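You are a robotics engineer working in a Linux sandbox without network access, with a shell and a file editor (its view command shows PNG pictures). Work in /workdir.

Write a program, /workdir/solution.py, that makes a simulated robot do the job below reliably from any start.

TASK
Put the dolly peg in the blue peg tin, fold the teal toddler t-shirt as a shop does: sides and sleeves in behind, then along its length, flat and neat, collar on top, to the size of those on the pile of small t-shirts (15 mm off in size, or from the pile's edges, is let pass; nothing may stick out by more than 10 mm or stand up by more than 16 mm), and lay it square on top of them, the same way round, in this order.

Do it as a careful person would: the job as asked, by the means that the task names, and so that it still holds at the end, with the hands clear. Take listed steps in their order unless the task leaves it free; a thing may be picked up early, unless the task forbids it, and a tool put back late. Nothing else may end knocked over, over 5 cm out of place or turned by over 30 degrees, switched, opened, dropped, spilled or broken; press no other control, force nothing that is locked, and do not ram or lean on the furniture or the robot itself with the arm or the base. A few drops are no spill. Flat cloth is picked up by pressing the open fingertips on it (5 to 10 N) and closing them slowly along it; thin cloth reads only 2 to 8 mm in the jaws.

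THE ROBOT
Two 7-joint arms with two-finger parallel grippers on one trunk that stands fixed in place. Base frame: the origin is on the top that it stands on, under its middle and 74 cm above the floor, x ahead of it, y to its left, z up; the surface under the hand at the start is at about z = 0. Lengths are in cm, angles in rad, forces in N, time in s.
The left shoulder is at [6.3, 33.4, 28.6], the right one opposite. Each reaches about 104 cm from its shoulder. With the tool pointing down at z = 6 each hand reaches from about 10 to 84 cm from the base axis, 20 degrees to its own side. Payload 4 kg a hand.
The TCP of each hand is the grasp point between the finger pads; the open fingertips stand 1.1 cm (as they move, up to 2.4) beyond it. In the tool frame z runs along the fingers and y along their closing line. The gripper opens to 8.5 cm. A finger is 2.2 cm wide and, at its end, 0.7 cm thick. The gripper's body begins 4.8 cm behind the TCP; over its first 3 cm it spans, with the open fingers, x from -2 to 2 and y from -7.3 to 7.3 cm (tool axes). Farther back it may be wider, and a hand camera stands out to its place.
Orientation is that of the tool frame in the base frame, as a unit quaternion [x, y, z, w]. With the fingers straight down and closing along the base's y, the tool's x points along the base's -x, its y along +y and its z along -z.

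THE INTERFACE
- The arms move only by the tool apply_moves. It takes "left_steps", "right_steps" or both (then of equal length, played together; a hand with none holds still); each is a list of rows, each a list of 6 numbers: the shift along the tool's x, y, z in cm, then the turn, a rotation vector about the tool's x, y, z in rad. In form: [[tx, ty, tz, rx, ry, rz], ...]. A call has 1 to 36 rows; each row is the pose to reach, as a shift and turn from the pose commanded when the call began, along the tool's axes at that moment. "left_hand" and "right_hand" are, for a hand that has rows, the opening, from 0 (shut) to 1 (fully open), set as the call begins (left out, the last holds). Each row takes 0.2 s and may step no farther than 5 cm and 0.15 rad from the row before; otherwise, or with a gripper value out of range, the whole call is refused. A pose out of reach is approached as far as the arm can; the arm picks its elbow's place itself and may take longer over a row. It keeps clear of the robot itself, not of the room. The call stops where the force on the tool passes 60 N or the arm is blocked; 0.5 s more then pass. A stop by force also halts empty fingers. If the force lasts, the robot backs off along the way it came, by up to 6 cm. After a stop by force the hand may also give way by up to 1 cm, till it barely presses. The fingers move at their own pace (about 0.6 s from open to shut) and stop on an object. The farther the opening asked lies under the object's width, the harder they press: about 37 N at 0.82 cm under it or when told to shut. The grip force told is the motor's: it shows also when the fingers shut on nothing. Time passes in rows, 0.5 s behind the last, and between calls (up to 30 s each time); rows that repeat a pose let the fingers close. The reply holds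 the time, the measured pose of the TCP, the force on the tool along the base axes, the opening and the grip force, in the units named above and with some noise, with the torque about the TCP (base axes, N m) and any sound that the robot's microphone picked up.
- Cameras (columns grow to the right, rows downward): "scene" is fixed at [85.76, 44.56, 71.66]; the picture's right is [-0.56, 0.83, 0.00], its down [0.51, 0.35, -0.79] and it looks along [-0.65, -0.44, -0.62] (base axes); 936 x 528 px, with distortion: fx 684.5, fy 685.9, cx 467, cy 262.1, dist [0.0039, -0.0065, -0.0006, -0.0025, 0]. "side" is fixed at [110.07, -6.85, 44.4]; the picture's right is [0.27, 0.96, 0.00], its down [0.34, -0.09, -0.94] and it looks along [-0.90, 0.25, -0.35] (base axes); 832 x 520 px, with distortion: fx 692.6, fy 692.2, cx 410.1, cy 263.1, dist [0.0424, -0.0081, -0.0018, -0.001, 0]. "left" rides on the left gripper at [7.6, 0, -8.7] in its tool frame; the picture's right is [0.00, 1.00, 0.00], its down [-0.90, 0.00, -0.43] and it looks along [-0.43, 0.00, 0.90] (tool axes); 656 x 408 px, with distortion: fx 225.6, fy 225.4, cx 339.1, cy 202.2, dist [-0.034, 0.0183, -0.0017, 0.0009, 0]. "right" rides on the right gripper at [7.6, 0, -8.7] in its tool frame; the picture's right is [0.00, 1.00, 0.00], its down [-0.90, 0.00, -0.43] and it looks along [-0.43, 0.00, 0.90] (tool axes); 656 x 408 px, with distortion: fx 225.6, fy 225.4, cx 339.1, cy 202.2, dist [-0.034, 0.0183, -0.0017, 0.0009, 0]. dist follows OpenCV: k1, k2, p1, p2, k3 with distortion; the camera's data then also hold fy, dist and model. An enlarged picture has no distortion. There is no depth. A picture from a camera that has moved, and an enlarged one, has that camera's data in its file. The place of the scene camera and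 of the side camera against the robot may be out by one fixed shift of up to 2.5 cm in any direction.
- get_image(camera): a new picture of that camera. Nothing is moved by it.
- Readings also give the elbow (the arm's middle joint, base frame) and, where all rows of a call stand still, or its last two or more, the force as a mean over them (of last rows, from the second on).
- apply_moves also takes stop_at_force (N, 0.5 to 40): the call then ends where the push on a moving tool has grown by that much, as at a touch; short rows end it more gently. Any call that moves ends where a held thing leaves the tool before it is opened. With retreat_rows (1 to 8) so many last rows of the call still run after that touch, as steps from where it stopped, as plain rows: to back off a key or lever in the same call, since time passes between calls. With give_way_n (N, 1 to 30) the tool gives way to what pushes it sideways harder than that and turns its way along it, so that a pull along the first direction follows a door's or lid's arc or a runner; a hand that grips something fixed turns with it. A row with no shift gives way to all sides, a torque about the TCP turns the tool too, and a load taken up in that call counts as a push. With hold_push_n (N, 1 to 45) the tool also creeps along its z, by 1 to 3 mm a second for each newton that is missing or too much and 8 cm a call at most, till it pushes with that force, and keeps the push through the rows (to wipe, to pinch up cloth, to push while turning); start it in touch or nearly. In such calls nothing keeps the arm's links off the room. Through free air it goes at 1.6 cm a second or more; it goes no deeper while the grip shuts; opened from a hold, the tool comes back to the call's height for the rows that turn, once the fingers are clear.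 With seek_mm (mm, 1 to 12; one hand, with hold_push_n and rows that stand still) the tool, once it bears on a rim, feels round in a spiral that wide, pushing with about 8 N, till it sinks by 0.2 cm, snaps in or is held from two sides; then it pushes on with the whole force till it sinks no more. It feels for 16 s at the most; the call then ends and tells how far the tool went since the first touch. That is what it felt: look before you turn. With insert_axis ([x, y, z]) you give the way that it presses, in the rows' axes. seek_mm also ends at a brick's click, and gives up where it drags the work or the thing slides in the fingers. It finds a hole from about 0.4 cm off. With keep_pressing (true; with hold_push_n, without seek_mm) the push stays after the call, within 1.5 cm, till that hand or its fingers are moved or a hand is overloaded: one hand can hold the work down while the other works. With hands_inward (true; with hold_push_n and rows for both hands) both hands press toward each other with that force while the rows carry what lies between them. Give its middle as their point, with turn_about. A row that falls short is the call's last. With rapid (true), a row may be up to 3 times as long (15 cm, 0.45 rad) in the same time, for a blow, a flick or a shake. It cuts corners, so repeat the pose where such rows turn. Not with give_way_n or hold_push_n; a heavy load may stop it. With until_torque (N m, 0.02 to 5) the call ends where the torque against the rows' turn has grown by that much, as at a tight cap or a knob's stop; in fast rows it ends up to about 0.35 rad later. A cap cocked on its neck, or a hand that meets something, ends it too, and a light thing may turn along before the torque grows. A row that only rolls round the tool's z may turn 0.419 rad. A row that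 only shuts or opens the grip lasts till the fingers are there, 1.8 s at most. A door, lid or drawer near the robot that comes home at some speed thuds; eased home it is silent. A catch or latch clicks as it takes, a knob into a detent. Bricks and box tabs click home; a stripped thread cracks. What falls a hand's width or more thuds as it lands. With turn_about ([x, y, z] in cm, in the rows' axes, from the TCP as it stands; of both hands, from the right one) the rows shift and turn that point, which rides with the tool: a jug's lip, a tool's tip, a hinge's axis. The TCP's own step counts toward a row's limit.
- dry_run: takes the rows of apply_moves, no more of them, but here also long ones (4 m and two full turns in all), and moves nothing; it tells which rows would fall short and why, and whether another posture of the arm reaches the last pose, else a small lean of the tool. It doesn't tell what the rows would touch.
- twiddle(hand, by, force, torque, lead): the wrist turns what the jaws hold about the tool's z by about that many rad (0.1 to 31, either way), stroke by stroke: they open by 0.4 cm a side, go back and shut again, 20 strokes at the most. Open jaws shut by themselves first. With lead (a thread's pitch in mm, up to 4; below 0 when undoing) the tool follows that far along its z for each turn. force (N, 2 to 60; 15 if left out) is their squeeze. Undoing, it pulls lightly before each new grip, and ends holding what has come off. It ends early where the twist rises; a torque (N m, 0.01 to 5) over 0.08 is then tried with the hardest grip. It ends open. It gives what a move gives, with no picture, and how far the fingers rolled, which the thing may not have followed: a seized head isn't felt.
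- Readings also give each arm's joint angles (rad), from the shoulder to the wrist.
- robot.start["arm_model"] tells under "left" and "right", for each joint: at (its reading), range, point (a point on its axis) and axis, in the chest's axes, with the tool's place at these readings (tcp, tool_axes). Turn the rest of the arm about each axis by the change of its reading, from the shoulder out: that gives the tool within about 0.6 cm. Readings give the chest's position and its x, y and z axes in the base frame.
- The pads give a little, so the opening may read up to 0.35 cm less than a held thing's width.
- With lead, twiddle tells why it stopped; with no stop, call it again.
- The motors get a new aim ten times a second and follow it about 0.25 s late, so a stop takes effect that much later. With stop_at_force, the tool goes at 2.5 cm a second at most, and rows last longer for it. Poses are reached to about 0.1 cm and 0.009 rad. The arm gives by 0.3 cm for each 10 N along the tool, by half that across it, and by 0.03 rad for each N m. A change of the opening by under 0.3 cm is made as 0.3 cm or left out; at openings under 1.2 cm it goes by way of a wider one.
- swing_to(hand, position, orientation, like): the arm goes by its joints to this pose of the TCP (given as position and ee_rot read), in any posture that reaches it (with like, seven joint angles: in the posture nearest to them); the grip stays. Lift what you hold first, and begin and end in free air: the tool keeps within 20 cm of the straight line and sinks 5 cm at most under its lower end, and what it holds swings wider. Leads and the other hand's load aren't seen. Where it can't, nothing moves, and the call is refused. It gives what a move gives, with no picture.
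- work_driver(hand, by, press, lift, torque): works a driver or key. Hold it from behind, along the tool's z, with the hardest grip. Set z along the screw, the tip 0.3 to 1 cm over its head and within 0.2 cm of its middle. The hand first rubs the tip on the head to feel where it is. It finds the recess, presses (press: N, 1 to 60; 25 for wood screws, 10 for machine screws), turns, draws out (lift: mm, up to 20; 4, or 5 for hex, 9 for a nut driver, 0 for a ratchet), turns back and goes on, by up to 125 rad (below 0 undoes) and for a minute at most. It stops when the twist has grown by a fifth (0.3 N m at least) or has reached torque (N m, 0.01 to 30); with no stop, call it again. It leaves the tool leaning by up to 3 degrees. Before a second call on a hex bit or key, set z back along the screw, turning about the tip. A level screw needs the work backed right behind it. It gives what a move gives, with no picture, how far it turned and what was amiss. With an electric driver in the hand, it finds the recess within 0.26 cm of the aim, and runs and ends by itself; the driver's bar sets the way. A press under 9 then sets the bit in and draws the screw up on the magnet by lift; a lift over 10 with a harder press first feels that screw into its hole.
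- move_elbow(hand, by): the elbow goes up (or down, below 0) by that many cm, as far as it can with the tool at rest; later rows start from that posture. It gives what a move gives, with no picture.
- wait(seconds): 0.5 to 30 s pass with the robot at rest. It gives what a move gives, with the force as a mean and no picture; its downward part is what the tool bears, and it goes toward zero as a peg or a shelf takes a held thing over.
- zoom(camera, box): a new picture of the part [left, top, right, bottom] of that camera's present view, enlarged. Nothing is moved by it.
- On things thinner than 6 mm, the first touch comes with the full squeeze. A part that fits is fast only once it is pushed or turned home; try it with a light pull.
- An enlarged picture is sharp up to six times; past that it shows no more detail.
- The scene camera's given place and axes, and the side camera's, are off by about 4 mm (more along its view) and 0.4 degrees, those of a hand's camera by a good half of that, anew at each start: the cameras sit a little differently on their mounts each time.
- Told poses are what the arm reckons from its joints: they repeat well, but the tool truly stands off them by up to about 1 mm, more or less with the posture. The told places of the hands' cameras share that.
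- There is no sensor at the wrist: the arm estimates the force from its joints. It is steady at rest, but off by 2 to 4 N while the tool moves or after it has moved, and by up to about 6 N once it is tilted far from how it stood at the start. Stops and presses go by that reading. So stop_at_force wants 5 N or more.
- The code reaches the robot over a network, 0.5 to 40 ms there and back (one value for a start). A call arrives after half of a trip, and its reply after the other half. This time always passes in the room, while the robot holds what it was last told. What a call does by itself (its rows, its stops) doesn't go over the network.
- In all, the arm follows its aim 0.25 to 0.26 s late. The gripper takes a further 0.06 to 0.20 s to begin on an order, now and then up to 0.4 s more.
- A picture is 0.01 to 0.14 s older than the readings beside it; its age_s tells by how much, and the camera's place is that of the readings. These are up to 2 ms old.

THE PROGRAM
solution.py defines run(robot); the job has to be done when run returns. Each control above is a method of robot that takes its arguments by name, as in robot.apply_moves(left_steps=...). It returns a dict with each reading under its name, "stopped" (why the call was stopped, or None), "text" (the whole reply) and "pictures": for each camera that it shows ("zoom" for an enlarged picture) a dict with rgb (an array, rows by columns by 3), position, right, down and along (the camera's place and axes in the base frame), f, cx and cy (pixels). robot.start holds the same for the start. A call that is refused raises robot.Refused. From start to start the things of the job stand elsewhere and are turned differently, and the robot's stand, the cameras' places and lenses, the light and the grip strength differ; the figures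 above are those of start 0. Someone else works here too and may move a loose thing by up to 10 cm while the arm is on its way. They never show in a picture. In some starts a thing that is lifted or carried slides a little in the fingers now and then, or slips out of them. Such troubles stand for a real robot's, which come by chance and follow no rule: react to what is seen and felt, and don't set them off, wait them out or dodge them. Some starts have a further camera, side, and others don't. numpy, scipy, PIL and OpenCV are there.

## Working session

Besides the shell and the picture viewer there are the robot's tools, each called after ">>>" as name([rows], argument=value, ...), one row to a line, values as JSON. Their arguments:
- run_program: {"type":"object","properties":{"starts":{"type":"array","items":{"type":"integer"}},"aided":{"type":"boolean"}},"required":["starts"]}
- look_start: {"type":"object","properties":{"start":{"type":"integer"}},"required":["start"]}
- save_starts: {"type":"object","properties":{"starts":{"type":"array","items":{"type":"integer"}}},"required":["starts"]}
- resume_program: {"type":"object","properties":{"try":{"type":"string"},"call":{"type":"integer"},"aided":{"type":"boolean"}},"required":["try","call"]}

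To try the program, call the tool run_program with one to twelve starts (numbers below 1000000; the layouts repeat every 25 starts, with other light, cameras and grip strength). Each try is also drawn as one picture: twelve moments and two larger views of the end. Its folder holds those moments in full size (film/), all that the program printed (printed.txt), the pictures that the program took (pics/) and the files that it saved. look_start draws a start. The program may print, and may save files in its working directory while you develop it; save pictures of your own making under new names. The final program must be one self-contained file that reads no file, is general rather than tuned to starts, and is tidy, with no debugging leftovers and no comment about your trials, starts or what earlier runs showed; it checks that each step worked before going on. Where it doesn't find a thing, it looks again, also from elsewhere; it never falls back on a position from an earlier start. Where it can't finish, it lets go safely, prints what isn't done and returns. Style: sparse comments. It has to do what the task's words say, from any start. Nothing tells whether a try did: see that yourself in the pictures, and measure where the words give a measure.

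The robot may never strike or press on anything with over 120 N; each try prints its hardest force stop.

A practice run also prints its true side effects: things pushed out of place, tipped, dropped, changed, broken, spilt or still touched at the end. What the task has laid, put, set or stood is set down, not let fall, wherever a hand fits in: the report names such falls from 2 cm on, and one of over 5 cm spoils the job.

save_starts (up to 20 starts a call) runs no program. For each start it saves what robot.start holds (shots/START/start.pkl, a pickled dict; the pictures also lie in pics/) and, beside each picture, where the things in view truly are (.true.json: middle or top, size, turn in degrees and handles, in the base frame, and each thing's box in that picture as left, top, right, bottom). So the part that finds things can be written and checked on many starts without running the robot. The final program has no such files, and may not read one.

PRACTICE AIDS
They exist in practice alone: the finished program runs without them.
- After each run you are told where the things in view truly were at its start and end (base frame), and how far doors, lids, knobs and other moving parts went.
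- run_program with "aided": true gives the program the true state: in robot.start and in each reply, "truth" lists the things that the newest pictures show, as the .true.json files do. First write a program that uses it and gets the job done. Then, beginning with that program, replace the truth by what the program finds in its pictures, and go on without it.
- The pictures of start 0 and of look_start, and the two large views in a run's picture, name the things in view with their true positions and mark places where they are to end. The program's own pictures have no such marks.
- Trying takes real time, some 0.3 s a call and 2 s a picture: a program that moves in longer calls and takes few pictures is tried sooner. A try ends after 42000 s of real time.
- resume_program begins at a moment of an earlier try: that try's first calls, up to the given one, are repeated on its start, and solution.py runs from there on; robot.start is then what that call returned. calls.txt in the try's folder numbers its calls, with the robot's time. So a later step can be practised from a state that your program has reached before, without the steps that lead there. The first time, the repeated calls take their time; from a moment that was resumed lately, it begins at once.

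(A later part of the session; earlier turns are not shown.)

```bash
cd /workdir; cat src/a_core.py src/b_see.py
```

```text
"""Puts the peg in its tin, spreads and folds the t-shirt, and lays it on the pile. Lengths are in cm."""
import contextlib
import copy
import functools
import itertools
import math
from collections import Counter, namedtuple

import cv2
import numpy as np
from scipy import ndimage, optimize
from scipy.spatial.transform import Rotation as Rot

SIDES = ("left", "right")
OTHER = {"left": "right", "right": "left"}
SIGN = {"left": 1, "right": -1}
UP = np.array([0.0, 0.0, 1.0])
OPEN = 8.5
TIP = 2.4
CAMERA_AT = np.array([7.6, 0.0, -8.7 - TIP])
UPPER, FORE, HAND, SHOULDER_Z = 42.1, 31.4, 31.0 + TIP, 28.6


class Trouble(Exception):
    """The job can't go on."""


def xy(p):
    return np.array(p[:2], float)


def at(p, z):
    return np.array([p[0], p[1], z], float)


def norm(v):
    return np.linalg.norm(v, axis=-1)


def unit(v):
    return np.asarray(v, float) / (norm(v)[..., None] + 1e-12)


def dot(a, b):
    return (np.asarray(a) * b).sum(-1)


def wrap(a):
    return (a + math.pi) % (2 * math.pi) - math.pi


def heading(v):
    return np.arctan2(v[..., 1], v[..., 0])


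def along(a):
    return np.stack([np.cos(a), np.sin(a)], -1)


def left_of(v):
    return np.stack([-v[..., 1], v[..., 0]], -1)


class Frame(namedtuple("Frame", "centre angle")):
    """A frame on the table. Its points are (across, along): to the right of its heading, and with it."""

    def way(self, v):
        v, ahead = np.asarray(v, float), along(self.angle)
        return v[..., 1:] * ahead - v[..., :1] * left_of(ahead)

    def place(self, p):
        return self.centre + self.way(p)

    def local(self, p):
        d, ahead = np.asarray(p) - self.centre, along(self.angle)
        return np.stack([-dot(d, left_of(ahead)), dot(d, ahead)], -1)


def pose(p, z, yaw, lean=(0.0, 0.0)):
    """A hand's pose: its fingertips' place, the way its camera faces (not wrapped), and the fingers' lean from straight down."""
    p, lean = np.asarray(p, float), np.asarray(lean, float)
    return np.stack(np.broadcast_arrays(p[..., 0], p[..., 1], z, yaw, lean[..., 0], lean[..., 1]), -1)


def rotation(q):
    return Rot.from_rotvec([q[5], -q[4], 0]) * Rot.from_euler("z", q[3]) * Rot.from_quat([0, 1, 0, 0])


def pointing(q):
    tilt = norm(q[..., 4:])[..., None]
    return np.concatenate([q[..., 4:] * np.sinc(tilt / math.pi), -np.cos(tilt)], -1)


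def tcp(q):
    return q[:3] - TIP * pointing(q)


def raised(q, by):
    return q + [0, 0, by, 0, 0, 0]


class Arm:
    """A rough model of an arm with its elbow up, good for ranking plans."""

    RADII = np.array([5.0, 5.5, 7.0] + [5.2] * 4 + [4.8] * 3 + [4.6] * 4 + [3.0, 3.0, 1.6, 1.6, 2.8], np.float32)
    HAND_BALLS = slice(10, None)

    def __init__(self, base):
        self.base, self.shoulder = base, at(base, SHOULDER_Z)

    def inward(self, p):
        """The yaw that has the wrist in the middle of its range."""
        return heading(p[..., :2] - self.base) + math.pi

    def joints(self, q):
        """Elbow and wrist, and how far the arm is from each end of its reach."""
        way = pointing(q)
        wrist = q[..., :3] - HAND * way
        span = norm(wrist - self.shoulder)
        ahead = unit(wrist - self.shoulder)
        cos = np.clip((UPPER ** 2 + span ** 2 - FORE ** 2) / (2 * UPPER * span), -1, 1)[..., None]
        elbow = self.shoulder + UPPER * (cos * ahead + np.sqrt(1 - cos ** 2) * unit(UP - ahead * ahead[..., 2:]))
        bend = np.arccos(np.clip(dot(unit(wrist - elbow), way), -1, 1))
        out = norm(wrist[..., :2] - self.base)
        return elbow, wrist, np.stack([span - 25.5, 70.5 - span, (1.92 - bend) * 30, out - 14], -1)

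    def twist(self, q):
        return self.inward(self.joints(q)[1]) - q[..., 3]

    def balls(self, q):
        elbow, wrist, _ = self.joints(q)
        way, tip = pointing(q), q[..., :3]
        side = np.concatenate([-along(q[..., 3]), 0 * tip[..., :1]], -1)
        side = unit(side - way * dot(side, way)[..., None])
        jaw = np.cross(way, side)
        points = [0 * tip + at(self.base, z) for z in (8, 18, SHOULDER_Z)]
        points += [self.shoulder + (elbow - self.shoulder) * t for t in (0.25, 0.5, 0.75, 1)]
        points += [elbow + (wrist - elbow) * t for t in (0.33, 0.67, 1)]
        points += [tip - way * d for d in (28, 23, 18, 13)]
        points += [tip - way * d + jaw * aside for d, aside in ((8, 2.8), (8, -2.8), (2.5, 1.5), (2.5, -1.5))]
        points += [tip - way * 12 + side * 7.6]
        return np.stack(points, -2)

    def eye_pose(self, over, distance=58):
        """The pose that has the camera look at a place from as nearly above as it can, past the fingers."""
        out, tries = unit(over - self.base), []
        for tilt in sorted(np.arange(-10, 17) * 0.05, key=abs):
            q = pose(over - out * distance * math.sin(tilt), distance * math.cos(tilt), self.inward(over), out * (tilt + 0.17))
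            q[:3] -= rotation(q).apply(CAMERA_AT)
            tries.append(q)
        return max(tries, key=lambda q: min(*self.joints(q)[2], 1.5))


class Bot:
    """The robot, moved by poses of its fingertips."""

    def __init__(self, robot):
        self.robot, self.last = robot, robot.start
        start = robot.start if "arm_model" in robot.start else dev_model()  # DEV
        self.arm = {s: Arm(xy(start["arm_model"][s]["point"][0]) + xy(start["chest position"])) for s in SIDES}
        self.cmd = {s: self.measured(s) for s in SIDES}

    def measured(self, s):
        turn = Rot.from_quat(self.last[s + "_ee_rot"])
        way = turn.apply(UP)
        tip = self.last[s + "_position"] + TIP * way
        lean = unit(way[:2]) * math.acos(np.clip(-way[2], -1, 1))
        yaw = heading((Rot.from_rotvec([-lean[1], lean[0], 0]) * turn).apply([-1, 0, 0]))
        joints = self.last[s + "_joint angles"]
        near = self.arm[s].inward(tip - HAND * way) - SIGN[s] * (joints[6] + joints[4] * math.cos(joints[5]))
        return pose(tip, tip[2], near + wrap(yaw - near), lean)

    def resync(self):
        """In free air: takes up where the hands are, if that isn't where they were sent."""
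        for s in SIDES:
            miss = self.measured(s) - self.cmd[s]
            if norm(miss[:3]) > 0.6 or norm(miss[3:]) > 0.035:
                self.cmd[s] = self.measured(s)

    def contorted(self, s):
        return abs(self.last[s + "_joint angles"][2]) > 1.2

    def width(self, s):
        return self.last[s + "_width"]

    def rows(self, paths):
        args = {}
        for s, path in paths.items():
            back, turns = rotation(self.cmd[s]).inv(), [np.zeros(3)]
            for q in path:
                turn = (back * rotation(q)).as_rotvec()
                turns.append(min((turn, turn - 2 * math.pi * unit(turn)), key=lambda t: norm(t - turns[-1])))
            shifts = back.apply([tcp(q) - tcp(self.cmd[s]) for q in path])
            args[s + "_steps"] = np.c_[shifts, turns[1:]].round(4).tolist()
        return args

    def steps(self, paths, step, turn):
        """The paths from where the hands are now, cut into rows no longer than step and turn."""
        paths = {s: np.vstack([self.cmd[s], path]) for s, path in paths.items()}
        gaps = np.array([np.diff(path, axis=0) for path in paths.values()])
        need = np.maximum(norm(gaps[..., :3]) / step, (np.abs(gaps[..., 3]) + norm(gaps[..., 4:])) / turn).max(0)
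        counts = np.maximum(1, np.ceil(need)).astype(int)
        return {s: np.vstack([np.linspace(a, b, n + 1)[1:] for a, b, n in zip(path, path[1:], counts)])
                for s, path in paths.items()}

    def go(self, paths, step=4.6, grip=None, **options):
        """Moves the hands in step through their poses; True if they got to the end, or nearly."""
        paths = self.steps(paths, step, 0.145)
        hands = {s + "_hand": min(1.0, width / OPEN) for s, width in (grip or {}).items()}
        turns = max(np.ptp(np.r_[self.cmd[s][3], path[:, 3]]) for s, path in paths.items())
        count, total = 36 if turns < 2.7 else 18, max(map(len, paths.values()))
        for i in range(0, total, count):
            part = {s: path[i:i + count] for s, path in paths.items()}
            self.last = self.robot.apply_moves(**self.rows(part), **hands, **options)
            if self.last["stopped"] or "out of reach" in self.last["text"]:
                self.cmd.update({s: self.measured(s) for s in paths})
                miss = max(norm(self.cmd[s][:3] - path[-1, :3]) for s, path in part.items())
                log('   short', fm(miss), self.last['text'][:200].replace('\n', ' / ')) if not self.last["stopped"] else 0  # DEV
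                if self.last["stopped"] or i + count >= total or miss > 4:
                    return not self.last["stopped"] and miss < 1.5
                return self.go({s: path[i + count:] for s, path in paths.items()}, step, **options)
            self.cmd.update({s: path[-1] for s, path in part.items()})
            for s in paths if i + count < total else ():
                self.raise_elbow(s)
        return True

    def raise_elbow(self, s):
        """On a long way the elbow drifts aside, toward the post or the other arm; this brings it back up."""
        sag = self.arm[s].joints(self.cmd[s])[0][2] - self.last[s + "_elbow"][2]
        if sag > 2.5:
            with contextlib.suppress(self.robot.Refused):
                self.last = self.robot.move_elbow(hand=s, by=float(sag))
            log('        elbow', s, fm(sag), fm(self.arm[s].joints(self.cmd[s])[0][2] - self.last[s + "_elbow"][2]), 'z', fm(self.cmd[s][2]), 'miss', fm(norm((self.measured(s) - self.cmd[s])[:3]), 2), self.last["stopped"])  # DEV

    def can(self, paths):
        rows = self.rows(self.steps(paths, 25, 1.5))
        self.verdict = self.robot.dry_run(**{name: steps[:36] for name, steps in rows.items()})["text"]  # DEV
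        return "fall short" not in self.verdict

    def grip(self, widths):
        return self.go({s: [self.cmd[s]] for s in widths}, grip=widths)

    def swing(self, s, q):
        arm = self.arm[s]
        like = [-SIGN[s] * float(heading(xy(q) - arm.base)), 0.3, 0.0, 1.3, 0.0, 1.4, SIGN[s] * float(arm.twist(q))]
        try:
            self.last = self.robot.swing_to(hand=s, position=tcp(q).tolist(), orientation=rotation(q).as_quat().tolist(), like=like)
        except self.robot.Refused:
            return False
        self.cmd[s] = self.measured(s)
        return not self.last["stopped"]

    def picture(self, camera):
        return self.robot.get_image(camera=camera)["pictures"][camera]

    def zoom(self, camera, picture, centre, radius):
        ring = centre + radius * along(np.arange(12) * math.pi / 6)
        uv = np.nan_to_num(project(picture, np.c_[ring, np.zeros(12)]))
        size = np.array(picture["rgb"].shape[1::-1])
        low = np.clip(uv.min(0), 0, size - 40)
        box = np.r_[low, np.clip(uv.max(0), low + 40, size)]
        return self.robot.zoom(camera=camera, box=box.astype(int).tolist())["pictures"]["zoom"]


def project(picture, points):
    d = np.asarray(points, float) - picture["position"]
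    z = d @ picture["along"]
    z = np.where(z < 1, np.nan, z)
    x, y = d @ picture["right"] / z, d @ picture["down"] / z
    k = picture.get("dist")
    if k is not None:
        r2 = x * x + y * y
        g = np.where(r2 < 4, 1 + k[0] * r2 + k[1] * r2 ** 2 + k[4] * r2 ** 3, np.nan)
        x, y = x * g + 2 * k[2] * x * y + k[3] * (r2 + 2 * x * x), y * g + k[2] * (r2 + 2 * y * y) + 2 * k[3] * x * y
    return np.stack([picture["cx"] + picture["f"] * x, picture["cy"] + picture.get("fy", picture["f"]) * y], -1)


class Grid:
    """A patch of the level plane as seen from above: rows run along -x, columns along -y."""

    def __init__(self, centre, half, scale):
        self.scale = scale
        self.corner = xy(centre) + half
        self.shape = tuple(np.broadcast_to(np.round(2 * np.asarray(half) * scale).astype(int), 2))

    def places(self, cells):
        return self.corner - (np.asarray(cells) + 0.5) / self.scale

    def cells(self, places):
        return (self.corner - np.asarray(places)) * self.scale - 0.5

    def all_places(self):
        return self.places(np.moveaxis(np.indices(self.shape), 0, -1))

    def sample(self, field, places, outside):
        cells = np.moveaxis(self.cells(places), -1, 0)
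        return ndimage.map_coordinates(field, cells, order=1, cval=outside, output=float)

    def disc(self, radius):
        n = 2 * max(1, round(radius * self.scale)) + 1
        return cv2.getStructuringElement(cv2.MORPH_ELLIPSE, (n, n))

    def opened(self, mask, radius):
        return cv2.morphologyEx(mask.astype(np.uint8), cv2.MORPH_OPEN, self.disc(radius)) > 0

    def closed(self, mask, radius):
        return cv2.morphologyEx(mask.astype(np.uint8), cv2.MORPH_CLOSE, self.disc(radius)) > 0

    def grown(self, mask, radius):
        return cv2.dilate(mask.astype(np.uint8), self.disc(radius)) > 0

    def depth(self, mask):
        """Distance to the mask's edge, above zero inside it."""
        inside, outside = (cv2.distanceTransform(m.astype(np.uint8), cv2.DIST_L2, 0) for m in (mask, ~mask))
        return np.clip(np.where(mask, inside - 0.5, 0.5 - outside) / self.scale, -200, 200)

    def blobs(self, mask, least):
        labels, n = ndimage.label(mask)
        sizes = np.bincount(labels.ravel(), minlength=n + 1)[1:] / self.scale ** 2
        return [ndimage.binary_fill_holes(labels == i + 1) for i in np.argsort(-sizes) if sizes[i] >= least]

    def area(self, mask):
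        return mask.sum() / self.scale ** 2

    def outline(self, mask):
        found = cv2.findContours(mask.astype(np.uint8), cv2.RETR_EXTERNAL, cv2.CHAIN_APPROX_NONE)[0]
        return self.places(max(found, key=len)[:, 0, ::-1])

    def middle(self, mask):
        return self.places(ndimage.center_of_mass(mask))

    def box(self, mask):
        """The least rectangle round the mask: its frame, headed along its length, and its width and length."""
        centre, size, angle = cv2.minAreaRect(self.outline(mask).astype(np.float32))
        angle = math.radians(angle + (90 if size[1] > size[0] else 0))
        return Frame(np.array(centre), angle), np.sort(size) + 1 / self.scale

    def hull(self, mask):
        return self.filled(cv2.convexHull(self.outline(mask).astype(np.float32))[:, 0])

    def filled(self, polygon):
        mask = np.zeros(self.shape, np.uint8)
        return cv2.fillPoly(mask, [np.round(self.cells(polygon)[:, ::-1] * 16).astype(np.int32)], 1, shift=4) > 0


def tints(rgb):
    """Green against red, and blue against green."""
    f = np.log(rgb.astype(np.float32) + 2)
    return f[..., 1] - f[..., 0], f[..., 2] - f[..., 1]


class View:
    """A picture laid onto a grid at height z; its tints are told against the table's."""

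    def __init__(self, picture, grid, z, table):
        self.grid = grid
        self.table_is = table  # DEV
        places = grid.all_places()
        uv = np.nan_to_num(project(picture, np.dstack([places, np.full(grid.shape, z)])), nan=-9).astype(np.float32)
        h, w = picture["rgb"].shape[:2]
        self.seen = (uv[..., 0] > 1) & (uv[..., 0] < w - 2) & (uv[..., 1] > 1) & (uv[..., 1] < h - 2)
        self.rgb = cv2.remap(np.asarray(picture["rgb"], np.float32), uv[..., 0], uv[..., 1], cv2.INTER_LINEAR)
        soft = cv2.GaussianBlur(self.rgb, (0, 0), 1.0)
        u, v = tints(soft)
        self.u, self.v, self.light = u - table[0], v - table[1], soft[..., 1] / table[2]
        self.clipped = soft[..., 0] > 247

    def table(self):
        return self.seen & (self.u > -0.075) & ((self.u < 0.1) | self.clipped & (self.u < 0.25)) & (np.abs(self.v) < 0.17)

    def coloured(self):
        """Neither the table's colour nor the grey of the robot, nor a blend of the two."""
        return self.seen & (self.light > 0.25) & ((self.u < -0.11) | (np.abs(self.v - 1.55 * self.u) > 0.33))

    def teal(self):
        return self.seen & (self.u > 0.34) & (self.v > 0.45 * self.u) & (self.v < 1.05 * self.u) & (self.light > 0.15)

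    def printed(self):
        """White or yellow, as the print on the shirt's front."""
        return self.seen & (self.light > 0.9) & (self.u > -0.05) & (self.u < 0.4) & ((self.u > 0.12) | (self.v < -0.15))

    def blue(self):
        return self.seen & (self.u > 0.08) & (self.v > 1.2 * self.u) & (2 * self.v - self.u > 0.76)

    def red(self):
        return self.seen & (self.u < -0.2) & (self.v > 0.2)


def table_colour(picture):
    """The commonest wood colour of the top ahead of the robot, and how much of it is washed out."""
    rgb = View(picture, Grid((32, 0), np.array([22, 30]), 2), 0, (0, 0, 1)).rgb.reshape(-1, 3)
    u, v = tints(rgb)
    wood = (rgb[:, 1] > 40) & (u < 0.02) & (u > -0.45) & (v < -0.1)
    if wood.sum() < 200:
        return (-0.25, -0.43, 130.0), 1.0
    return (np.median(u[wood]), np.median(v[wood]), np.median(rgb[wood, 1])), float(np.mean(rgb[:, 1] > 245))


TABLE = Grid((35, 0), np.array([45, 70]), 2)
Thing = namedtuple("Thing", "frame size")


def rectangle(size):
    return np.array([[-1, 1], [1, 1], [1, -1], [-1, -1]]) * np.asarray(size) / 2


def patches(grid, mask, least):
    return grid.blobs(grid.closed(grid.opened(mask, 0.2), 0.4), least)


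def find_tin(view, on_top):
    for mask in patches(view.grid, view.blue(), 40):
        frame, size = view.grid.box(mask)
        if 5 < size[0] < 14 and 11 < size[1] < 22 and np.percentile(view.v[mask], 90) > 0.59 and on_top(frame.centre):
            return Thing(frame, size)
    return None


def find_pile(view, on_top):
    """The top shirt of the pile, headed toward its collar, where the shoulders leave the corners bare."""
    for mask in patches(view.grid, view.red(), 150):
        frame, size = view.grid.box(mask)
        if 15 < size[0] and size[1] < 24 and view.grid.area(mask) > 0.8 * size.prod() and on_top(frame.centre):
            bare = norm(view.grid.outline(mask)[:, None] - frame.place(rectangle(size))).min(0)
            quarter = int(np.argmax(np.minimum(bare, np.roll(bare, -1)) + [0.2, 0, 0.2, 0]))
            return Thing(Frame(frame.centre, frame.angle - quarter * math.pi / 2), size[::-1] if quarter % 2 else size)
    return None


def peg_kernels(scale, angle):
    """A peg's quarters as filters: light wood, a dark slot, and a shadow round it."""
    size = 12 * scale + 1
    across, length = np.moveaxis(Frame(0, angle).local(Grid((0, 0), size / scale / 2, 3 * scale).all_places()), -1, 0)
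    beyond = np.maximum(np.abs(across) - 0.7, np.abs(length) - 4.5)
    shade = np.select([beyond > 0, (np.abs(across) < 0.17) & (length < 1)], [-0.5, -1.0], 1.0)
    for a, b in itertools.product((1, -1), repeat=2):
        part = (beyond < 0.7) & (a * across > 0) & (b * length > 0)
        kernel = np.where(part, shade - shade[part].mean(), 0).astype(np.float32)
        yield cv2.resize(kernel * 18 / np.abs(kernel).sum(), (size, size), interpolation=cv2.INTER_AREA)


def find_peg(view, within):
    """The likeliest place of the peg, and its contrast."""
    grid, angles = view.grid, np.arange(48) * math.pi / 24
    light, wood = np.log(view.rgb[..., 1] + 2), view.table().astype(np.float32)
    share, ground = (cv2.GaussianBlur(f, (0, 0), 2 * grid.scale) for f in (wood, wood * light))
    light = np.clip(light - ground / (share + 1e-3), -0.7, 0.4)
    quarters = np.array([[cv2.filter2D(light, -1, k) for k in peg_kernels(grid.scale, a)] for a in angles])
    hidden = grid.opened(~view.seen | (view.light < 0.3), 0.5)
    scores = (2 * quarters.min(1) + quarters.mean(1)) / 3 * (within & (share > 0.7) & (grid.depth(hidden) < -2.5))
    best = np.unravel_index(scores.argmax(), scores.shape)
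    return Frame(grid.places(best[1:]), angles[best[0]]), scores[best]


def find_shirt(view):
    """The teal patch, with its print."""
    grid = view.grid
    for teal in patches(grid, view.teal(), 60):
        return patches(grid, teal | grid.hull(teal) & view.printed(), 0)[0]
    return None


def relief(pictures, grid, levels):
    """The height at which the weave matches best between the pictures, at each place; nan where that is unclear."""
    def weave(picture, z):
        light = np.log(View(picture, grid, z, (0, 0, 1)).rgb[..., 1] + 2)
        fine = cv2.GaussianBlur(light, (0, 0), 0.8) - cv2.GaussianBlur(light, (0, 0), 0.33 * grid.scale)
        return fine / np.sqrt(cv2.GaussianBlur(fine ** 2, (0, 0), 0.3 * grid.scale) + 1e-5)

    match = np.array([np.mean([cv2.GaussianBlur(a * b, (0, 0), 0.5 * grid.scale)
                               for a, b in itertools.combinations([weave(p, z) for p in pictures], 2)], 0) for z in levels])
    heights = levels[match.argmax(0)]
    smooth = np.abs(heights - ndimage.median_filter(heights, int(1.5 * grid.scale))) < 0.4
    sure = smooth & (match.max(0) > 0.3) & (ndimage.morphological_gradient(heights, 3) < 1)
    labels = ndimage.label(sure)[0]
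    return np.where(sure & (np.bincount(labels.ravel())[labels] > 25 * grid.scale ** 2), heights, np.nan)


class Room:
    """What is known of the top: where it ends, what stands on it, and how much room there is at each place."""

    LOW, TALL = 4.3, 16.0

    def __init__(self, posts):
        self.to_posts = np.min([norm(TABLE.all_places() - p) for p in posts], 0) - 5.5
        self.inside = self.to_tin = self.to_pile = self.to_low = self.to_others = np.full(TABLE.shape, 99.0)
        self.tin = self.pile = None
        self.others = np.zeros(TABLE.shape, bool)

    def learn(self, views):
        shirt = np.any([mask for mask in map(find_shirt, views) if mask is not None] + [self.inside > 999], 0)
        taken = np.any([TABLE.opened(v.coloured(), 0.5) for v in views], 0) & ~TABLE.grown(shirt, 1.5)
        bare = TABLE.closed(np.any([v.table() for v in views], 0) & ~taken | shirt, 0.5)
        parts = TABLE.blobs(TABLE.opened(bare, 1.5), 500)
        if not parts:
            raise Trouble("the table top is not made out")
        top = TABLE.hull(parts[0])
        self.inside, self.others = TABLE.depth(top), top & ~bare & (self.to_posts > 8)
        for view in views:
            self.follow(view)

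    def on_top(self, p):
        return TABLE.sample(np.minimum(self.inside + 2, self.to_posts - 2), [p], -99)[0] > 0

    def follow(self, view, least=3.0):
        """Keeps track of the tin and the pile, if they are seen whole and have moved by at least that much."""
        def newer(old, new):
            if not (old and new and least):
                return new or old
            return new if norm(new.frame.centre - old.frame.centre) >= least and norm(np.sort(new.size) - np.sort(old.size)) < 1.8 else old

        self.tin, self.pile = newer(self.tin, find_tin(view, self.on_top)), newer(self.pile, find_pile(view, self.on_top))
        self.to_tin, self.to_pile = (-TABLE.depth(TABLE.filled(thing.frame.place(rectangle(thing.size + 0.6)))) if thing
                                     else np.full(TABLE.shape, 99.0) for thing in (self.tin, self.pile))
        self.to_low = np.minimum(self.to_tin, self.to_pile)
        self.others &= self.to_low > 4
        self.to_others = -TABLE.depth(TABLE.opened(self.others, 1.0))

    def hazards(self):
        """How bad each place is for cloth to be drawn over, where it catches on things, and to be left lying on."""
        snags = np.clip(2.5 - np.min([self.to_low, self.to_posts + 1, self.to_others - 2], 0), 0, 4.5) ** 2
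        beyond, behind = (np.clip(1.5 - distance, 0, 9) ** 2 for distance in (self.inside, TABLE.all_places()[..., 0]))
        return 0.3 * snags, 0.1 * beyond + 0.03 * behind

    def footing(self, points):
        """How bad it is to plan a pinch at these points, given that the cloth may come to lie a little off."""
        clear = np.min([self.inside + 1, self.to_tin, np.maximum(self.to_pile, 1.5 - self.to_pile), self.to_others], 0)
        return TABLE.sample(np.clip(5.5 - clear, 0, 6) ** 2 + 3 * (self.to_pile < 0), points, 40).sum(-1)

    def brink(self, points):
        """How bad it is to hang the cloth over these points, given that it may slip out of the fingers."""
        return 0.15 * (np.maximum(0, 12 - TABLE.sample(self.inside, points, -20)) ** 2).sum(-1)

    def ground(self, places):
        """The height of cloth that is draped over the low things."""
        return np.clip(self.LOW - 0.4 - 1.2 * TABLE.sample(self.to_low, places, 99), 0, self.LOW - 0.4)

    def stood_on(self, keys):
        """The keys of a move, raised where its pinch is on the pile or its fingers pass over the low things."""
        on_pile = TABLE.sample(self.to_pile, keys[1][..., :2], 99) < 0.5
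        rises = [on_pile * (self.LOW - 0.2)] * 2
        rises += [(TABLE.sample(self.to_low, q[..., :2], 99) < 4) * np.maximum(0, self.LOW + 0.9 - q[..., 2]) for q in keys[2:]]
        return [q + pose((0, 0), rise, 0) for q, rise in zip(keys, rises)]

    def headroom(self, points):
        low, others = (TABLE.sample(field, points[..., :2], 99) for field in (self.to_low, self.to_others))
        z = points[..., 2]
        return np.min([z + 0.5, np.maximum(z - self.LOW, low - 1), np.maximum(z - self.TALL, others)], 0)
```

```bash
cd /workdir; cat src/c_shirt.py src/d_plan.py
```

```text
HEM, CUFF = np.array([14.5, -18.5]), np.array([22.4, 10.0])
HEM_OUT, CUFF_OUT = unit([1.0, -1.0]), unit([1.0, 0.2])
HALF = np.array([HEM, (14.3, 3.8), (18.0, 3.0), CUFF, (12.3, 15.8), (5.9, 18.6), (4.8, 19.8), (2.5, 18.7), (0, 18.4)])
PATTERN = np.vstack([HALF, HALF[-2::-1] * [-1, 1]])
SHEET = Grid((0, 0), 60, 4)
PATTERN_DEPTH = SHEET.depth(SHEET.filled(PATTERN)) - 0.1
Tip = namedtuple("Tip", "point out merit")
Block = namedtuple("Block", "frame size ragged")


def dense(polygon, step):
    return np.vstack([np.linspace(a, b, int(norm(b - a) / step) + 1, endpoint=False)
                      for a, b in zip(polygon, np.roll(polygon, -1, 0))])


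class Crease(namedtuple("Crease", "angle offset")):
    """A line across the pattern; what lies beyond it is turned over."""

    def beyond(self, p):
        return dot(p, along(self.angle)) - self.offset

    def mirrored(self, p):
        return p - 2 * self.beyond(p)[..., None] * along(self.angle)

    def folded(self, p):
        return np.where(self.beyond(p)[..., None] > 0, self.mirrored(p), p)

    def depth(self, p):
        layers = SHEET.sample(PATTERN_DEPTH, [p, self.mirrored(p)], -30)
        return np.minimum(-self.beyond(p), layers.max(0))


NO_CREASE = Crease(0.0, 50.0)


class Lie(namedtuple("Lie", "frame crease misfit")):
    """How the shirt lies, if it is flat but for one crease."""

    def place(self, p):
        return self.frame.place(self.crease.folded(p))

    def under(self, place):
        """The points of the pattern that lie at a place, one for each layer."""
        p = self.frame.local(place)
        layers = np.array([p, self.crease.mirrored(p)])
        depths = SHEET.sample(PATTERN_DEPTH, layers, -30)
        return layers[depths >= min(-1.5, depths.max())]

    def covered(self, p):
        """How deep the pattern's point p lies inside the other layer."""
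        return SHEET.sample(PATTERN_DEPTH, [self.crease.mirrored(p)], -30)[0]


class Catalogue:
    """The pattern's outlines under all single creases, to be matched at any turn."""

    RADII, TURNS = np.arange(4, 28, 1.5), np.arange(72) * math.pi / 36

    def __init__(self):
        self.polar = self.RADII[:, None, None] * along(self.TURNS)
        cells = Grid((0, 0), 30, 1).all_places()
        self.creases = [Crease(a, d) for a in self.TURNS[::2] for d in np.arange(0, 24, 2.0)]
        self.middles = [cells[c.depth(cells) > 0].mean(0) for c in self.creases]
        self.shapes = np.array([self.signature(c.depth(m + self.polar)) for c, m in zip(self.creases, self.middles)])

    def signature(self, depth):
        return np.clip(depth, -2, 2) * np.sqrt(self.RADII)[:, None]

    def guesses(self, cloth, count):
        seen = self.signature(cloth.depth(Frame(cloth.middle, 0.0).place(self.polar)))
        overlap = np.fft.irfft((np.fft.rfft(seen) * np.fft.rfft(self.shapes).conj()).sum(1))
        cost = (self.shapes ** 2).sum((1, 2)) - 2 * overlap.max(1)
        for i in np.argsort(cost)[:count]:
            angle = self.TURNS[overlap[i].argmax()]
            yield np.r_[cloth.middle - Frame(0, angle).way(self.middles[i]), angle, self.creases[i]]


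class Cloth:
    """The shirt as seen from above."""

    def __init__(self, view, mask):
        self.view = view  # DEV
        self.grid, self.mask, self.places = view.grid, mask, view.grid.all_places()
        self.area, self.middle = self.grid.area(mask), self.grid.middle(mask)
        self.edge, self.field = self.grid.outline(mask), self.grid.depth(mask)
        self.shade = ndimage.gaussian_gradient_magnitude(np.log(view.rgb[..., 1] + 2), 0.15 * self.grid.scale) * self.grid.scale
        self.red = self.grid.opened(view.red(), 0.4)
        self.print = self.grid.opened(view.printed() & (self.field > 0.5), 0.25)
        self.print_area = self.grid.area(self.print)

    def depth(self, p):
        return self.grid.sample(self.field, p, -20)

    def extreme(self, way, near, within):
        """The point of the outline that lies farthest along way, near a place."""
        gaps = norm(self.edge - near)
        edge = self.edge[gaps <= max(within, gaps.min())]
        reach = edge @ way
        return edge[reach > reach.max() - 0.15].mean(0)

    def rim(self, near, inward):
        """Where the cloth begins, going inward past a place."""
        line = near + np.linspace(-3, 4, 71)[:, None] * inward
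        inside = self.depth(line) > 0
        return line[inside.argmax()] if inside.any() else near

    def tip(self, way, near, within):
        """A corner of the outline. A sharp one with no other edges near it is likely a single layer."""
        point = self.extreme(way, near, within)
        gaps = norm(self.places - point)
        out = unit(point - self.places[self.mask & (gaps < 3.5)].mean(0))
        inner = self.shade[(self.field > 0.55) & (gaps < 4)]
        rough = np.percentile(inner, 90) if len(inner) else 1.0
        return Tip(point, out, -10 * max(self.mask[gaps < 3].mean(), 0.24) - 3 * rough)

    def tips(self):
        disc = self.grid.disc(3.0).astype(np.float32)
        share = self.grid.sample(cv2.filter2D(self.mask.astype(np.float32), -1, disc / disc.sum()), self.edge, 1)
        found = []
        for p in self.edge[np.argsort(share)[:np.count_nonzero(share < 0.42)]]:
            if all(norm(p - tip.point) > 4 for tip in found):
                found.append(self.tip(unit(p - self.places[self.mask & (norm(self.places - p) < 3.5)].mean(0)), p, 1.5))
        return found

    def lie(self, catalogue):
        edge, rim = self.edge[::6], dense(PATTERN, 1.5)

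        def misses(x):
            frame, crease = Frame(x[:2], x[2]), Crease(*x[3:])
            return np.r_[crease.depth(frame.local(edge)), np.minimum(self.depth(frame.place(crease.folded(rim))), 0)]

        fits = [optimize.least_squares(misses, x, loss="cauchy", f_scale=0.5, x_scale=[1, 1, 0.05, 0.05, 1], max_nfev=30)
                for x in catalogue.guesses(self, 14)]
        best = min(fits, key=lambda fit: fit.cost)
        x = best.x
        crease = Crease(*x[3:]) if Crease(*x[3:]).beyond(PATTERN).max() > 2.5 else NO_CREASE
        return Lie(Frame(x[:2], x[2]), crease, np.minimum(np.abs(best.fun), 3).sum() / len(edge))

    def block(self, angle):
        """The folded shirt as a rectangle headed about that way, and how far anything sticks out of it."""
        for _ in range(3):
            frame = Frame(self.middle, angle)
            x, y = frame.local(self.edge).T
            band = (y > y.min() + 2) & (y < y.max() - 4.5)
            sides = [band & (k * x > 0) for k in (-1, 1)]
            if min(side.sum() for side in sides) < 20:
                return Block(frame, np.zeros(2), 99.0)
            angle -= np.mean([np.polyfit(y[side], x[side], 1)[0] for side in sides])
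        low = np.array([np.median(x[sides[0]]), np.median(y[(y < 0) & (np.abs(x) < 0.7 * x.max())])])
        high = np.array([np.median(x[sides[1]]), y.max()])
        ragged = max(low[0] - x.min(), x.max() - high[0], low[1] - y.min())
        return Block(Frame(frame.place((low + high) / 2), frame.angle), high - low, ragged)


Hold = namedtuple("Hold", "points yaws")
Route = namedtuple("Route", "poses hands index cost")
PRESS_Z, DRAG, ARCH = 0.05, 5.0, 0.55
LAY_PITCH, FOLD_PITCH = 0.25, 0.7


def path(keys):
    """Keys of poses [..., hold, 6] as paths [..., hold, key, 6]."""
    return np.stack(np.broadcast_arrays(*keys), -2)


def pinching(hold):
    return [pose(hold.points, z, hold.yaws) for z in (8, PRESS_Z)]


def leaving(keys):
    """The keys, and one more that draws the fingers out along themselves."""
    back = -4.5 * pointing(keys[-1])
    return keys + [keys[-1] + pose(back, back[..., 2], 0)]


def lifting(hold, starts, way, depth, rises=0.0):
    """Keys that lift the cloth till it hangs free and bring the held points over the starts, each higher by its rise."""
    middles = [p.mean(-2, keepdims=True) for p in (hold.points, starts)]
    before, after = hold.points - middles[0], starts - middles[1]
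    if starts.shape[-2] == 2:
        turn = wrap(heading(after) - heading(before))[..., :1]
    else:
        turn = wrap(heading(way) - hold.yaws)
    keys, top = pinching(hold), depth + 7
    for t, spread, z in ((0, 0.3, 0.4 * top), (0, 1, top - 3), (0.25, 1, top), (0.5, 1, top), (0.75, 1, top), (1, 1, top - 5)):
        reach = norm(before) + (norm(after) - norm(before)) * spread
        place = middles[0] + (middles[1] - middles[0]) * t + along(heading(before) + turn * t) * reach[..., None]
        keys.append(pose(place, z + rises * spread, hold.yaws + turn * t))
    return keys


def laying(hold, ends, way, depth, pitch=0.0):
    """Keys that lift the cloth and lay it down along way, drawing it straight, with the fingers trailing by pitch."""
    ahead = dot(ends - ends.mean(-2, keepdims=True), way)
    keys = lifting(hold, ends - way * (depth + DRAG + 2 + ahead[..., None]), way, depth, ahead)
    yaws, lean = keys[-1][..., 3], -way * pitch
    low = pose(ends - way * 4, 3.3, yaws, lean)
    return keys + [keys[-1] + (low - keys[-1]) * t for t in (0.25, 0.5, 0.7, 0.85, 1)] + [pose(ends, 0.9, yaws, lean)]


def folding(keys, ends, end_z, pitch=FOLD_PITCH):
    """The keys, and more that take the held points over in an arch to the ends, where the fingers trail by pitch."""
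    start = keys[-1]
    shift = ends - start[..., :2]
    end = pose(ends, end_z, start[..., 3], -unit(shift) * pitch)
    rise = pose((0, 0), 0.8 + ARCH * norm(shift) / 2, 0)
    return keys + [start + (end - start) * (1 - math.cos(a)) / 2 + rise * math.sin(a) for a in np.arange(1, 7) * math.pi / 6]


def stacking(hold, ends, way, depth, floor):
    """Keys that lift a packet by one end and lay it down along way on a floor."""
    keys = lifting(hold, ends - way * (depth + DRAG), way, depth + floor - 3)
    end, bulge = pose(ends, floor + 1.5, keys[-1][..., 3]), pose(way * 2, 2, 0)
    return keys + [keys[-1] + (end - keys[-1]) * t + bulge * math.sin(t * math.pi) for t in (0.25, 0.5, 0.75, 1)]


def gaps(balls, radii, others, other_radii):
    """How far each ball is from the nearest of the others."""
    squares = sum((balls[..., None, k] - others[..., None, :, k]) ** 2 for k in range(3))
    return (np.sqrt(squares) - other_radii).min(-1) - radii


class Planner:
    """Finds routes that keep the arms in reach and clear of everything. A route's poses run by key and hand."""

    BODY = np.array([(0, 0, 3)] + [(-0.7 - 0.37 * (z - 10), 0, z) for z in range(10, 71, 6)], np.float32)
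    BODY_RADII = np.array([7.0] + [5.3] * 11, np.float32)
    HOME = np.array([36.0, 0.0])
    # The ways to bend a pair of poses: any at all, or each hand's yaw and its lean with and across that, and a shift of both.
    ANY_BEND = np.eye(12).reshape(12, 2, 6) * (5, 5, 5, 0.3, 0.3, 0.3)
    CLOTH_BEND = np.concatenate([ANY_BEND[[3, 4, 5, 9, 10, 11]], ANY_BEND[:2] + ANY_BEND[6:8]])
    PINCH_STIFFNESS = (3.0, 0.6, 12.0) * 2 + (1e5,) * 2
    LAY_STIFFNESS = (0.5, 0.35, 0.15) * 2 + (1e5,) * 2
    HANG_STIFFNESS = (0.1, 0.03, 0.03) * 2 + (1e5,) * 2
    CARRY_STIFFNESS = (0.05, 0.02, 0.02) * 2 + (0.05,) * 2

    def __init__(self, arms, room):
        self.arms, self.room, self.chance = [arms[s] for s in SIDES], room, np.random.default_rng(0)
        self.tried = []  # DEV
        parks = [np.array([46.0, 51.0 * SIGN[s]]) for s in SIDES]
        self.parked = np.array([pose(p, 26, arm.inward(p)) for p, arm in zip(parks, self.arms)])

    def spare(self, poses):
        """How far the pairs of poses keep from each of their limits; the first is that the arms don't cross."""
        radii, hand = Arm.RADII, Arm.HAND_BALLS
        balls = [np.asfortranarray(arm.balls(poses[:, i]), np.float32) for i, arm in enumerate(self.arms)]
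        between, middle = poses[:, 0, :2] - poses[:, 1, :2], poses[..., :2].mean(1)
        ahead = unit(sum(unit(middle - arm.base) for arm in self.arms) + (0.3, 0))
        spare = [3 * (dot(between, left_of(ahead)) + 0.4 * norm(between))[:, None]]
        for i, (arm, own) in enumerate(zip(self.arms, balls)):
            q = poses[:, i]
            elbow, wrist, reach = arm.joints(q)
            elbow_out = dot(elbow[:, :2] - arm.base, unit(wrist[:, :2] - arm.base))
            spare += [gaps(own[:, 5:], radii[5:], balls[1 - i], radii) - 1.3,
                      gaps(own[:, 7:], radii[7:], self.BODY, self.BODY_RADII) - 1.5,
                      gaps(own[:, hand], radii[hand], own[:, :6], radii[:6]) - 3.5,
                      self.room.headroom(own[:, hand]) - radii[hand],
                      np.c_[2 * reach - 1, 0.1 * (elbow_out - 4), (2.8 - np.abs(arm.twist(q))) * 20, (1.3 - norm(q[:, 4:])) * 20]]
        return np.concatenate(spare, 1, dtype=np.float32)

    def faults(self, poses):
        """By how much the pairs of poses miss their limits, rounded off where they just meet them."""
        flat = poses.reshape(-1, 2, 6)
        spare = np.concatenate([self.spare(np.asfortranarray(flat[i:i + 1000])) for i in range(0, len(flat), 1000)])
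        return np.ascontiguousarray((np.sqrt(spare ** 2 + 0.2) - spare) / 2).reshape(poses.shape[:-2] + (-1,))

    def bend(self, poses, ways, stiffness, free=1.0, rough=False):
        """The routes [route, key, hand, 6] bent to meet their limits, their costs, and their worst faults."""
        ahead, count = along(poses[..., 3]), len(ways)
        nudges, u = 0.01 * np.eye(count + 1, count, -1)[:, None, None], np.zeros(poses.shape[:2] + (count,))

        def bent(u):
            d = np.tensordot(u, ways, 1) * free
            return poses + np.concatenate([d[..., :4], d[..., 4:5] * ahead + d[..., 5:] * left_of(ahead)], -1)

        rounds, smooth = (4, 0.0) if rough else (14, 0.15)
        for _ in range(rounds):
            faults = self.faults(bent(u + nudges))
            slopes = np.moveaxis(faults[1:] - faults[0], 0, -2) * 100
            kinks = -np.diff(u, 2, axis=1, prepend=u[:, :1], append=u[:, -1:])
            pull = slopes @ faults[0, ..., None] + (stiffness * u + smooth * kinks)[..., None]
            step = np.linalg.solve(slopes @ slopes.swapaxes(-1, -2) + np.eye(count) * (stiffness + 0.5)[..., None], pull)[..., 0]
            u -= step / np.maximum(1, norm(step) / 1.5)[..., None]
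        poses = bent(u)
        faults = self.faults(poses)
        if not rough:
            faults = np.concatenate([faults, self.faults((poses[:, 1:] + poses[:, :-1]) / 2) / 2], 1)
        costs = (faults ** 2).sum((1, 2)) + (stiffness * u ** 2).sum((1, 2)) + smooth * (np.diff(u, axis=1) ** 2).sum((1, 2))
        return poses, costs, faults.max((1, 2))

    def choices(self, paths):
        """Each way to give the paths [path, hold, key, 6] to the hands, and those hands; a hand without one is parked."""
        count, found = paths.shape[1], []
        for hands, flips in itertools.product(itertools.permutations(range(2), count), itertools.product((0, math.pi), repeat=count)):
            poses = np.tile(self.parked, (len(paths), paths.shape[2], 1, 1))
            for q, hand, flip in zip(paths.swapaxes(0, 1), hands, flips):
                twist = self.arms[hand].twist(q) - flip
                turns = np.round((twist.max(-1) + twist.min(-1)) / (4 * math.pi))[..., None]
                poses[..., hand, :] = q + pose((0, 0), 0, flip + 2 * math.pi * turns)
            found.append((poses, hands))
        return map(np.array, zip(*found))

    def attempts(self, keys, picks, rough):
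        """Bends the likeliest choices for each path through the keys. Results run by pick, then by path."""
        kept = np.arange(len(keys))[1::2] if rough else np.arange(len(keys))
        paths = path(keys)[..., kept, :]
        poses, hands = self.choices(paths.reshape((-1,) + paths.shape[-3:]))
        faults = self.faults(poses)
        order = np.argsort((faults.max(-1) + 2 * faults[..., 0]).sum(-1), 0)[:picks]
        poses, hands = np.concatenate(poses[order, np.arange(order.shape[1])]), hands[order.ravel()]
        free = (hands[..., None] == np.arange(2)).any(1)[:, None, :, None]
        z = np.where(free, poses[..., 2:3], 99).min(2)
        kinds = [kept[:, None] == 1, z < 6, z > np.maximum(20, z.max(1, keepdims=True) - 4)]
        stiffness = np.select(kinds, [self.PINCH_STIFFNESS, self.LAY_STIFFNESS, self.CARRY_STIFFNESS], self.HANG_STIFFNESS)
        count = 8 if z.max() > 20 else 6
        return hands, *self.bend(poses, self.CLOTH_BEND[:count], stiffness[..., :count], free, rough)

    def strain(self, keys):
        """A quick guess at the cost of each path through the keys, of which the second is the pinch."""
        _, _, costs, worst = self.attempts(keys, 2, True)
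        return (costs + 8 * np.maximum(0, worst - 0.4)).reshape((2,) + path(keys).shape[:-3]).min(0)

    def routes(self, keys, costs=0.0):
        """Safe routes along any of the paths through the keys, the cheapest first."""
        costs = np.broadcast_to(costs, path(keys).shape[:-3]).ravel()
        hands, poses, bends, worst = self.attempts(keys, 3 if len(costs) > 6 else 8, False)
        index = np.arange(len(hands)) % len(costs)
        costs = costs[index] + bends
        self.tried += [(self.faults(q), q) for q in poses[np.argsort(worst)[:3]]]  # DEV
        return [Route(poses[i], tuple(hands[i].tolist()), index[i], costs[i]) for i in np.argsort(costs) if worst[i] < 1]

    def rigid_routes(self, keys, costs):
        """Like routes, for a load that allows no bending."""
        paths = path(keys)
        poses, hands = self.choices(paths.reshape((-1,) + paths.shape[-3:]))
        faults = self.faults(poses)
        costs = np.broadcast_to(costs, paths.shape[:-3]).ravel() + (faults ** 2).sum((2, 3))
        safe = np.argwhere(faults.max((2, 3)) < 0.8)
        return sorted((Route(poses[c, i], tuple(hands[c].tolist()), i, costs[c, i]) for c, i in safe), key=lambda route: route.cost)

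    def flights(self, start, goal):
        """Safe routes through the air that go round each arm's own base, with the hands well apart."""
        paces = np.array([(1, 1), (0.5, 2.5), (2.5, 0.5)])[:, None]
        t = ((1 - np.cos(np.linspace(0, math.pi, 17)[1:-1, None])) / 2) ** paces
        bases = np.array([arm.base for arm in self.arms])
        out, back = start[:, :2] - bases, goal[:, :2] - bases
        poses = start + (goal - start) * t[..., None]
        radius = norm(out) + (norm(back) - norm(out)) * t
        places = bases + along(heading(out) + (heading(back) - heading(out)) * t) * radius[..., None]
        between = places - places[..., ::-1, :]
        poses[..., :2] = places + unit(between) * np.maximum(0, 12 - norm(between) / 2)[..., None]
        poses[..., 2] = np.maximum(poses[..., 2], 12)
        poses, costs, worst = self.bend(poses, self.ANY_BEND, np.full(t.shape[:2] + (12,), 0.07))
        return [np.concatenate([poses[i], [goal]]) for i in np.argsort(costs + (0, 1, 1)) if worst[i] < 1]

    def placements(self, outlines, judge):
        """The best frames for a piece of work, and their costs. Each outline's weight tells how much it needs the top under it."""
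        lattice = Grid((0, 0), 60, 0.3).all_places().reshape(-1, 2)
        parts = [np.vstack([dense(o, 2.5), lattice[SHEET.sample(SHEET.filled(o), lattice, 0) > 0.5]]) for o, _ in outlines]
        points, (snags, falls) = np.vstack(parts), self.room.hazards()
        weights = np.concatenate([np.full(len(part), weight) for part, (_, weight) in zip(parts, outlines)])

        def frames(spots):
            return Frame(spots[:, None, :2], spots[:, 2:])

        def ground(spots):
            places = frames(spots).place(points)
            return (TABLE.sample(snags, places, 0).sum(-1) + TABLE.sample(falls, places, 10) @ weights
                    + (norm(np.average(places, 1, weights) - self.HOME) / 12) ** 2)

        centres, spots = Grid(self.HOME, np.array([36, 54]), 1 / 3).all_places().reshape(-1, 2), []
        for angle in np.arange(24) * math.pi / 12:
            turned = np.c_[centres + self.chance.uniform(-1.5, 1.5, 2), np.full(len(centres), angle)]
            spots.append(turned[np.argsort(ground(turned))[np.arange(12) * np.arange(6, 18) // 6]])
        spots = np.vstack(spots)
        costs = ground(spots) + judge(frames(spots))
        for parents, spread in ((20, 2.0), (15, 1.5), (10, 1.0), (5, 0.6)):
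            near = np.repeat(spots[np.argsort(costs)[:parents]], 60 // parents, 0)
            near += self.chance.normal(0, spread, near.shape) * (1, 1, 0.06)
            spots, costs = np.vstack([spots, near]), np.r_[costs, ground(near) + judge(frames(near))]
        best = []
        for i in np.argsort(costs):
            if len(best) < 12 and all(norm((spots[i] - spots[j]) * (1, 1, 20)) > 0.5 * len(best) for j in best):
                best.append(i)
        return frames(spots[best]), costs[best]
```

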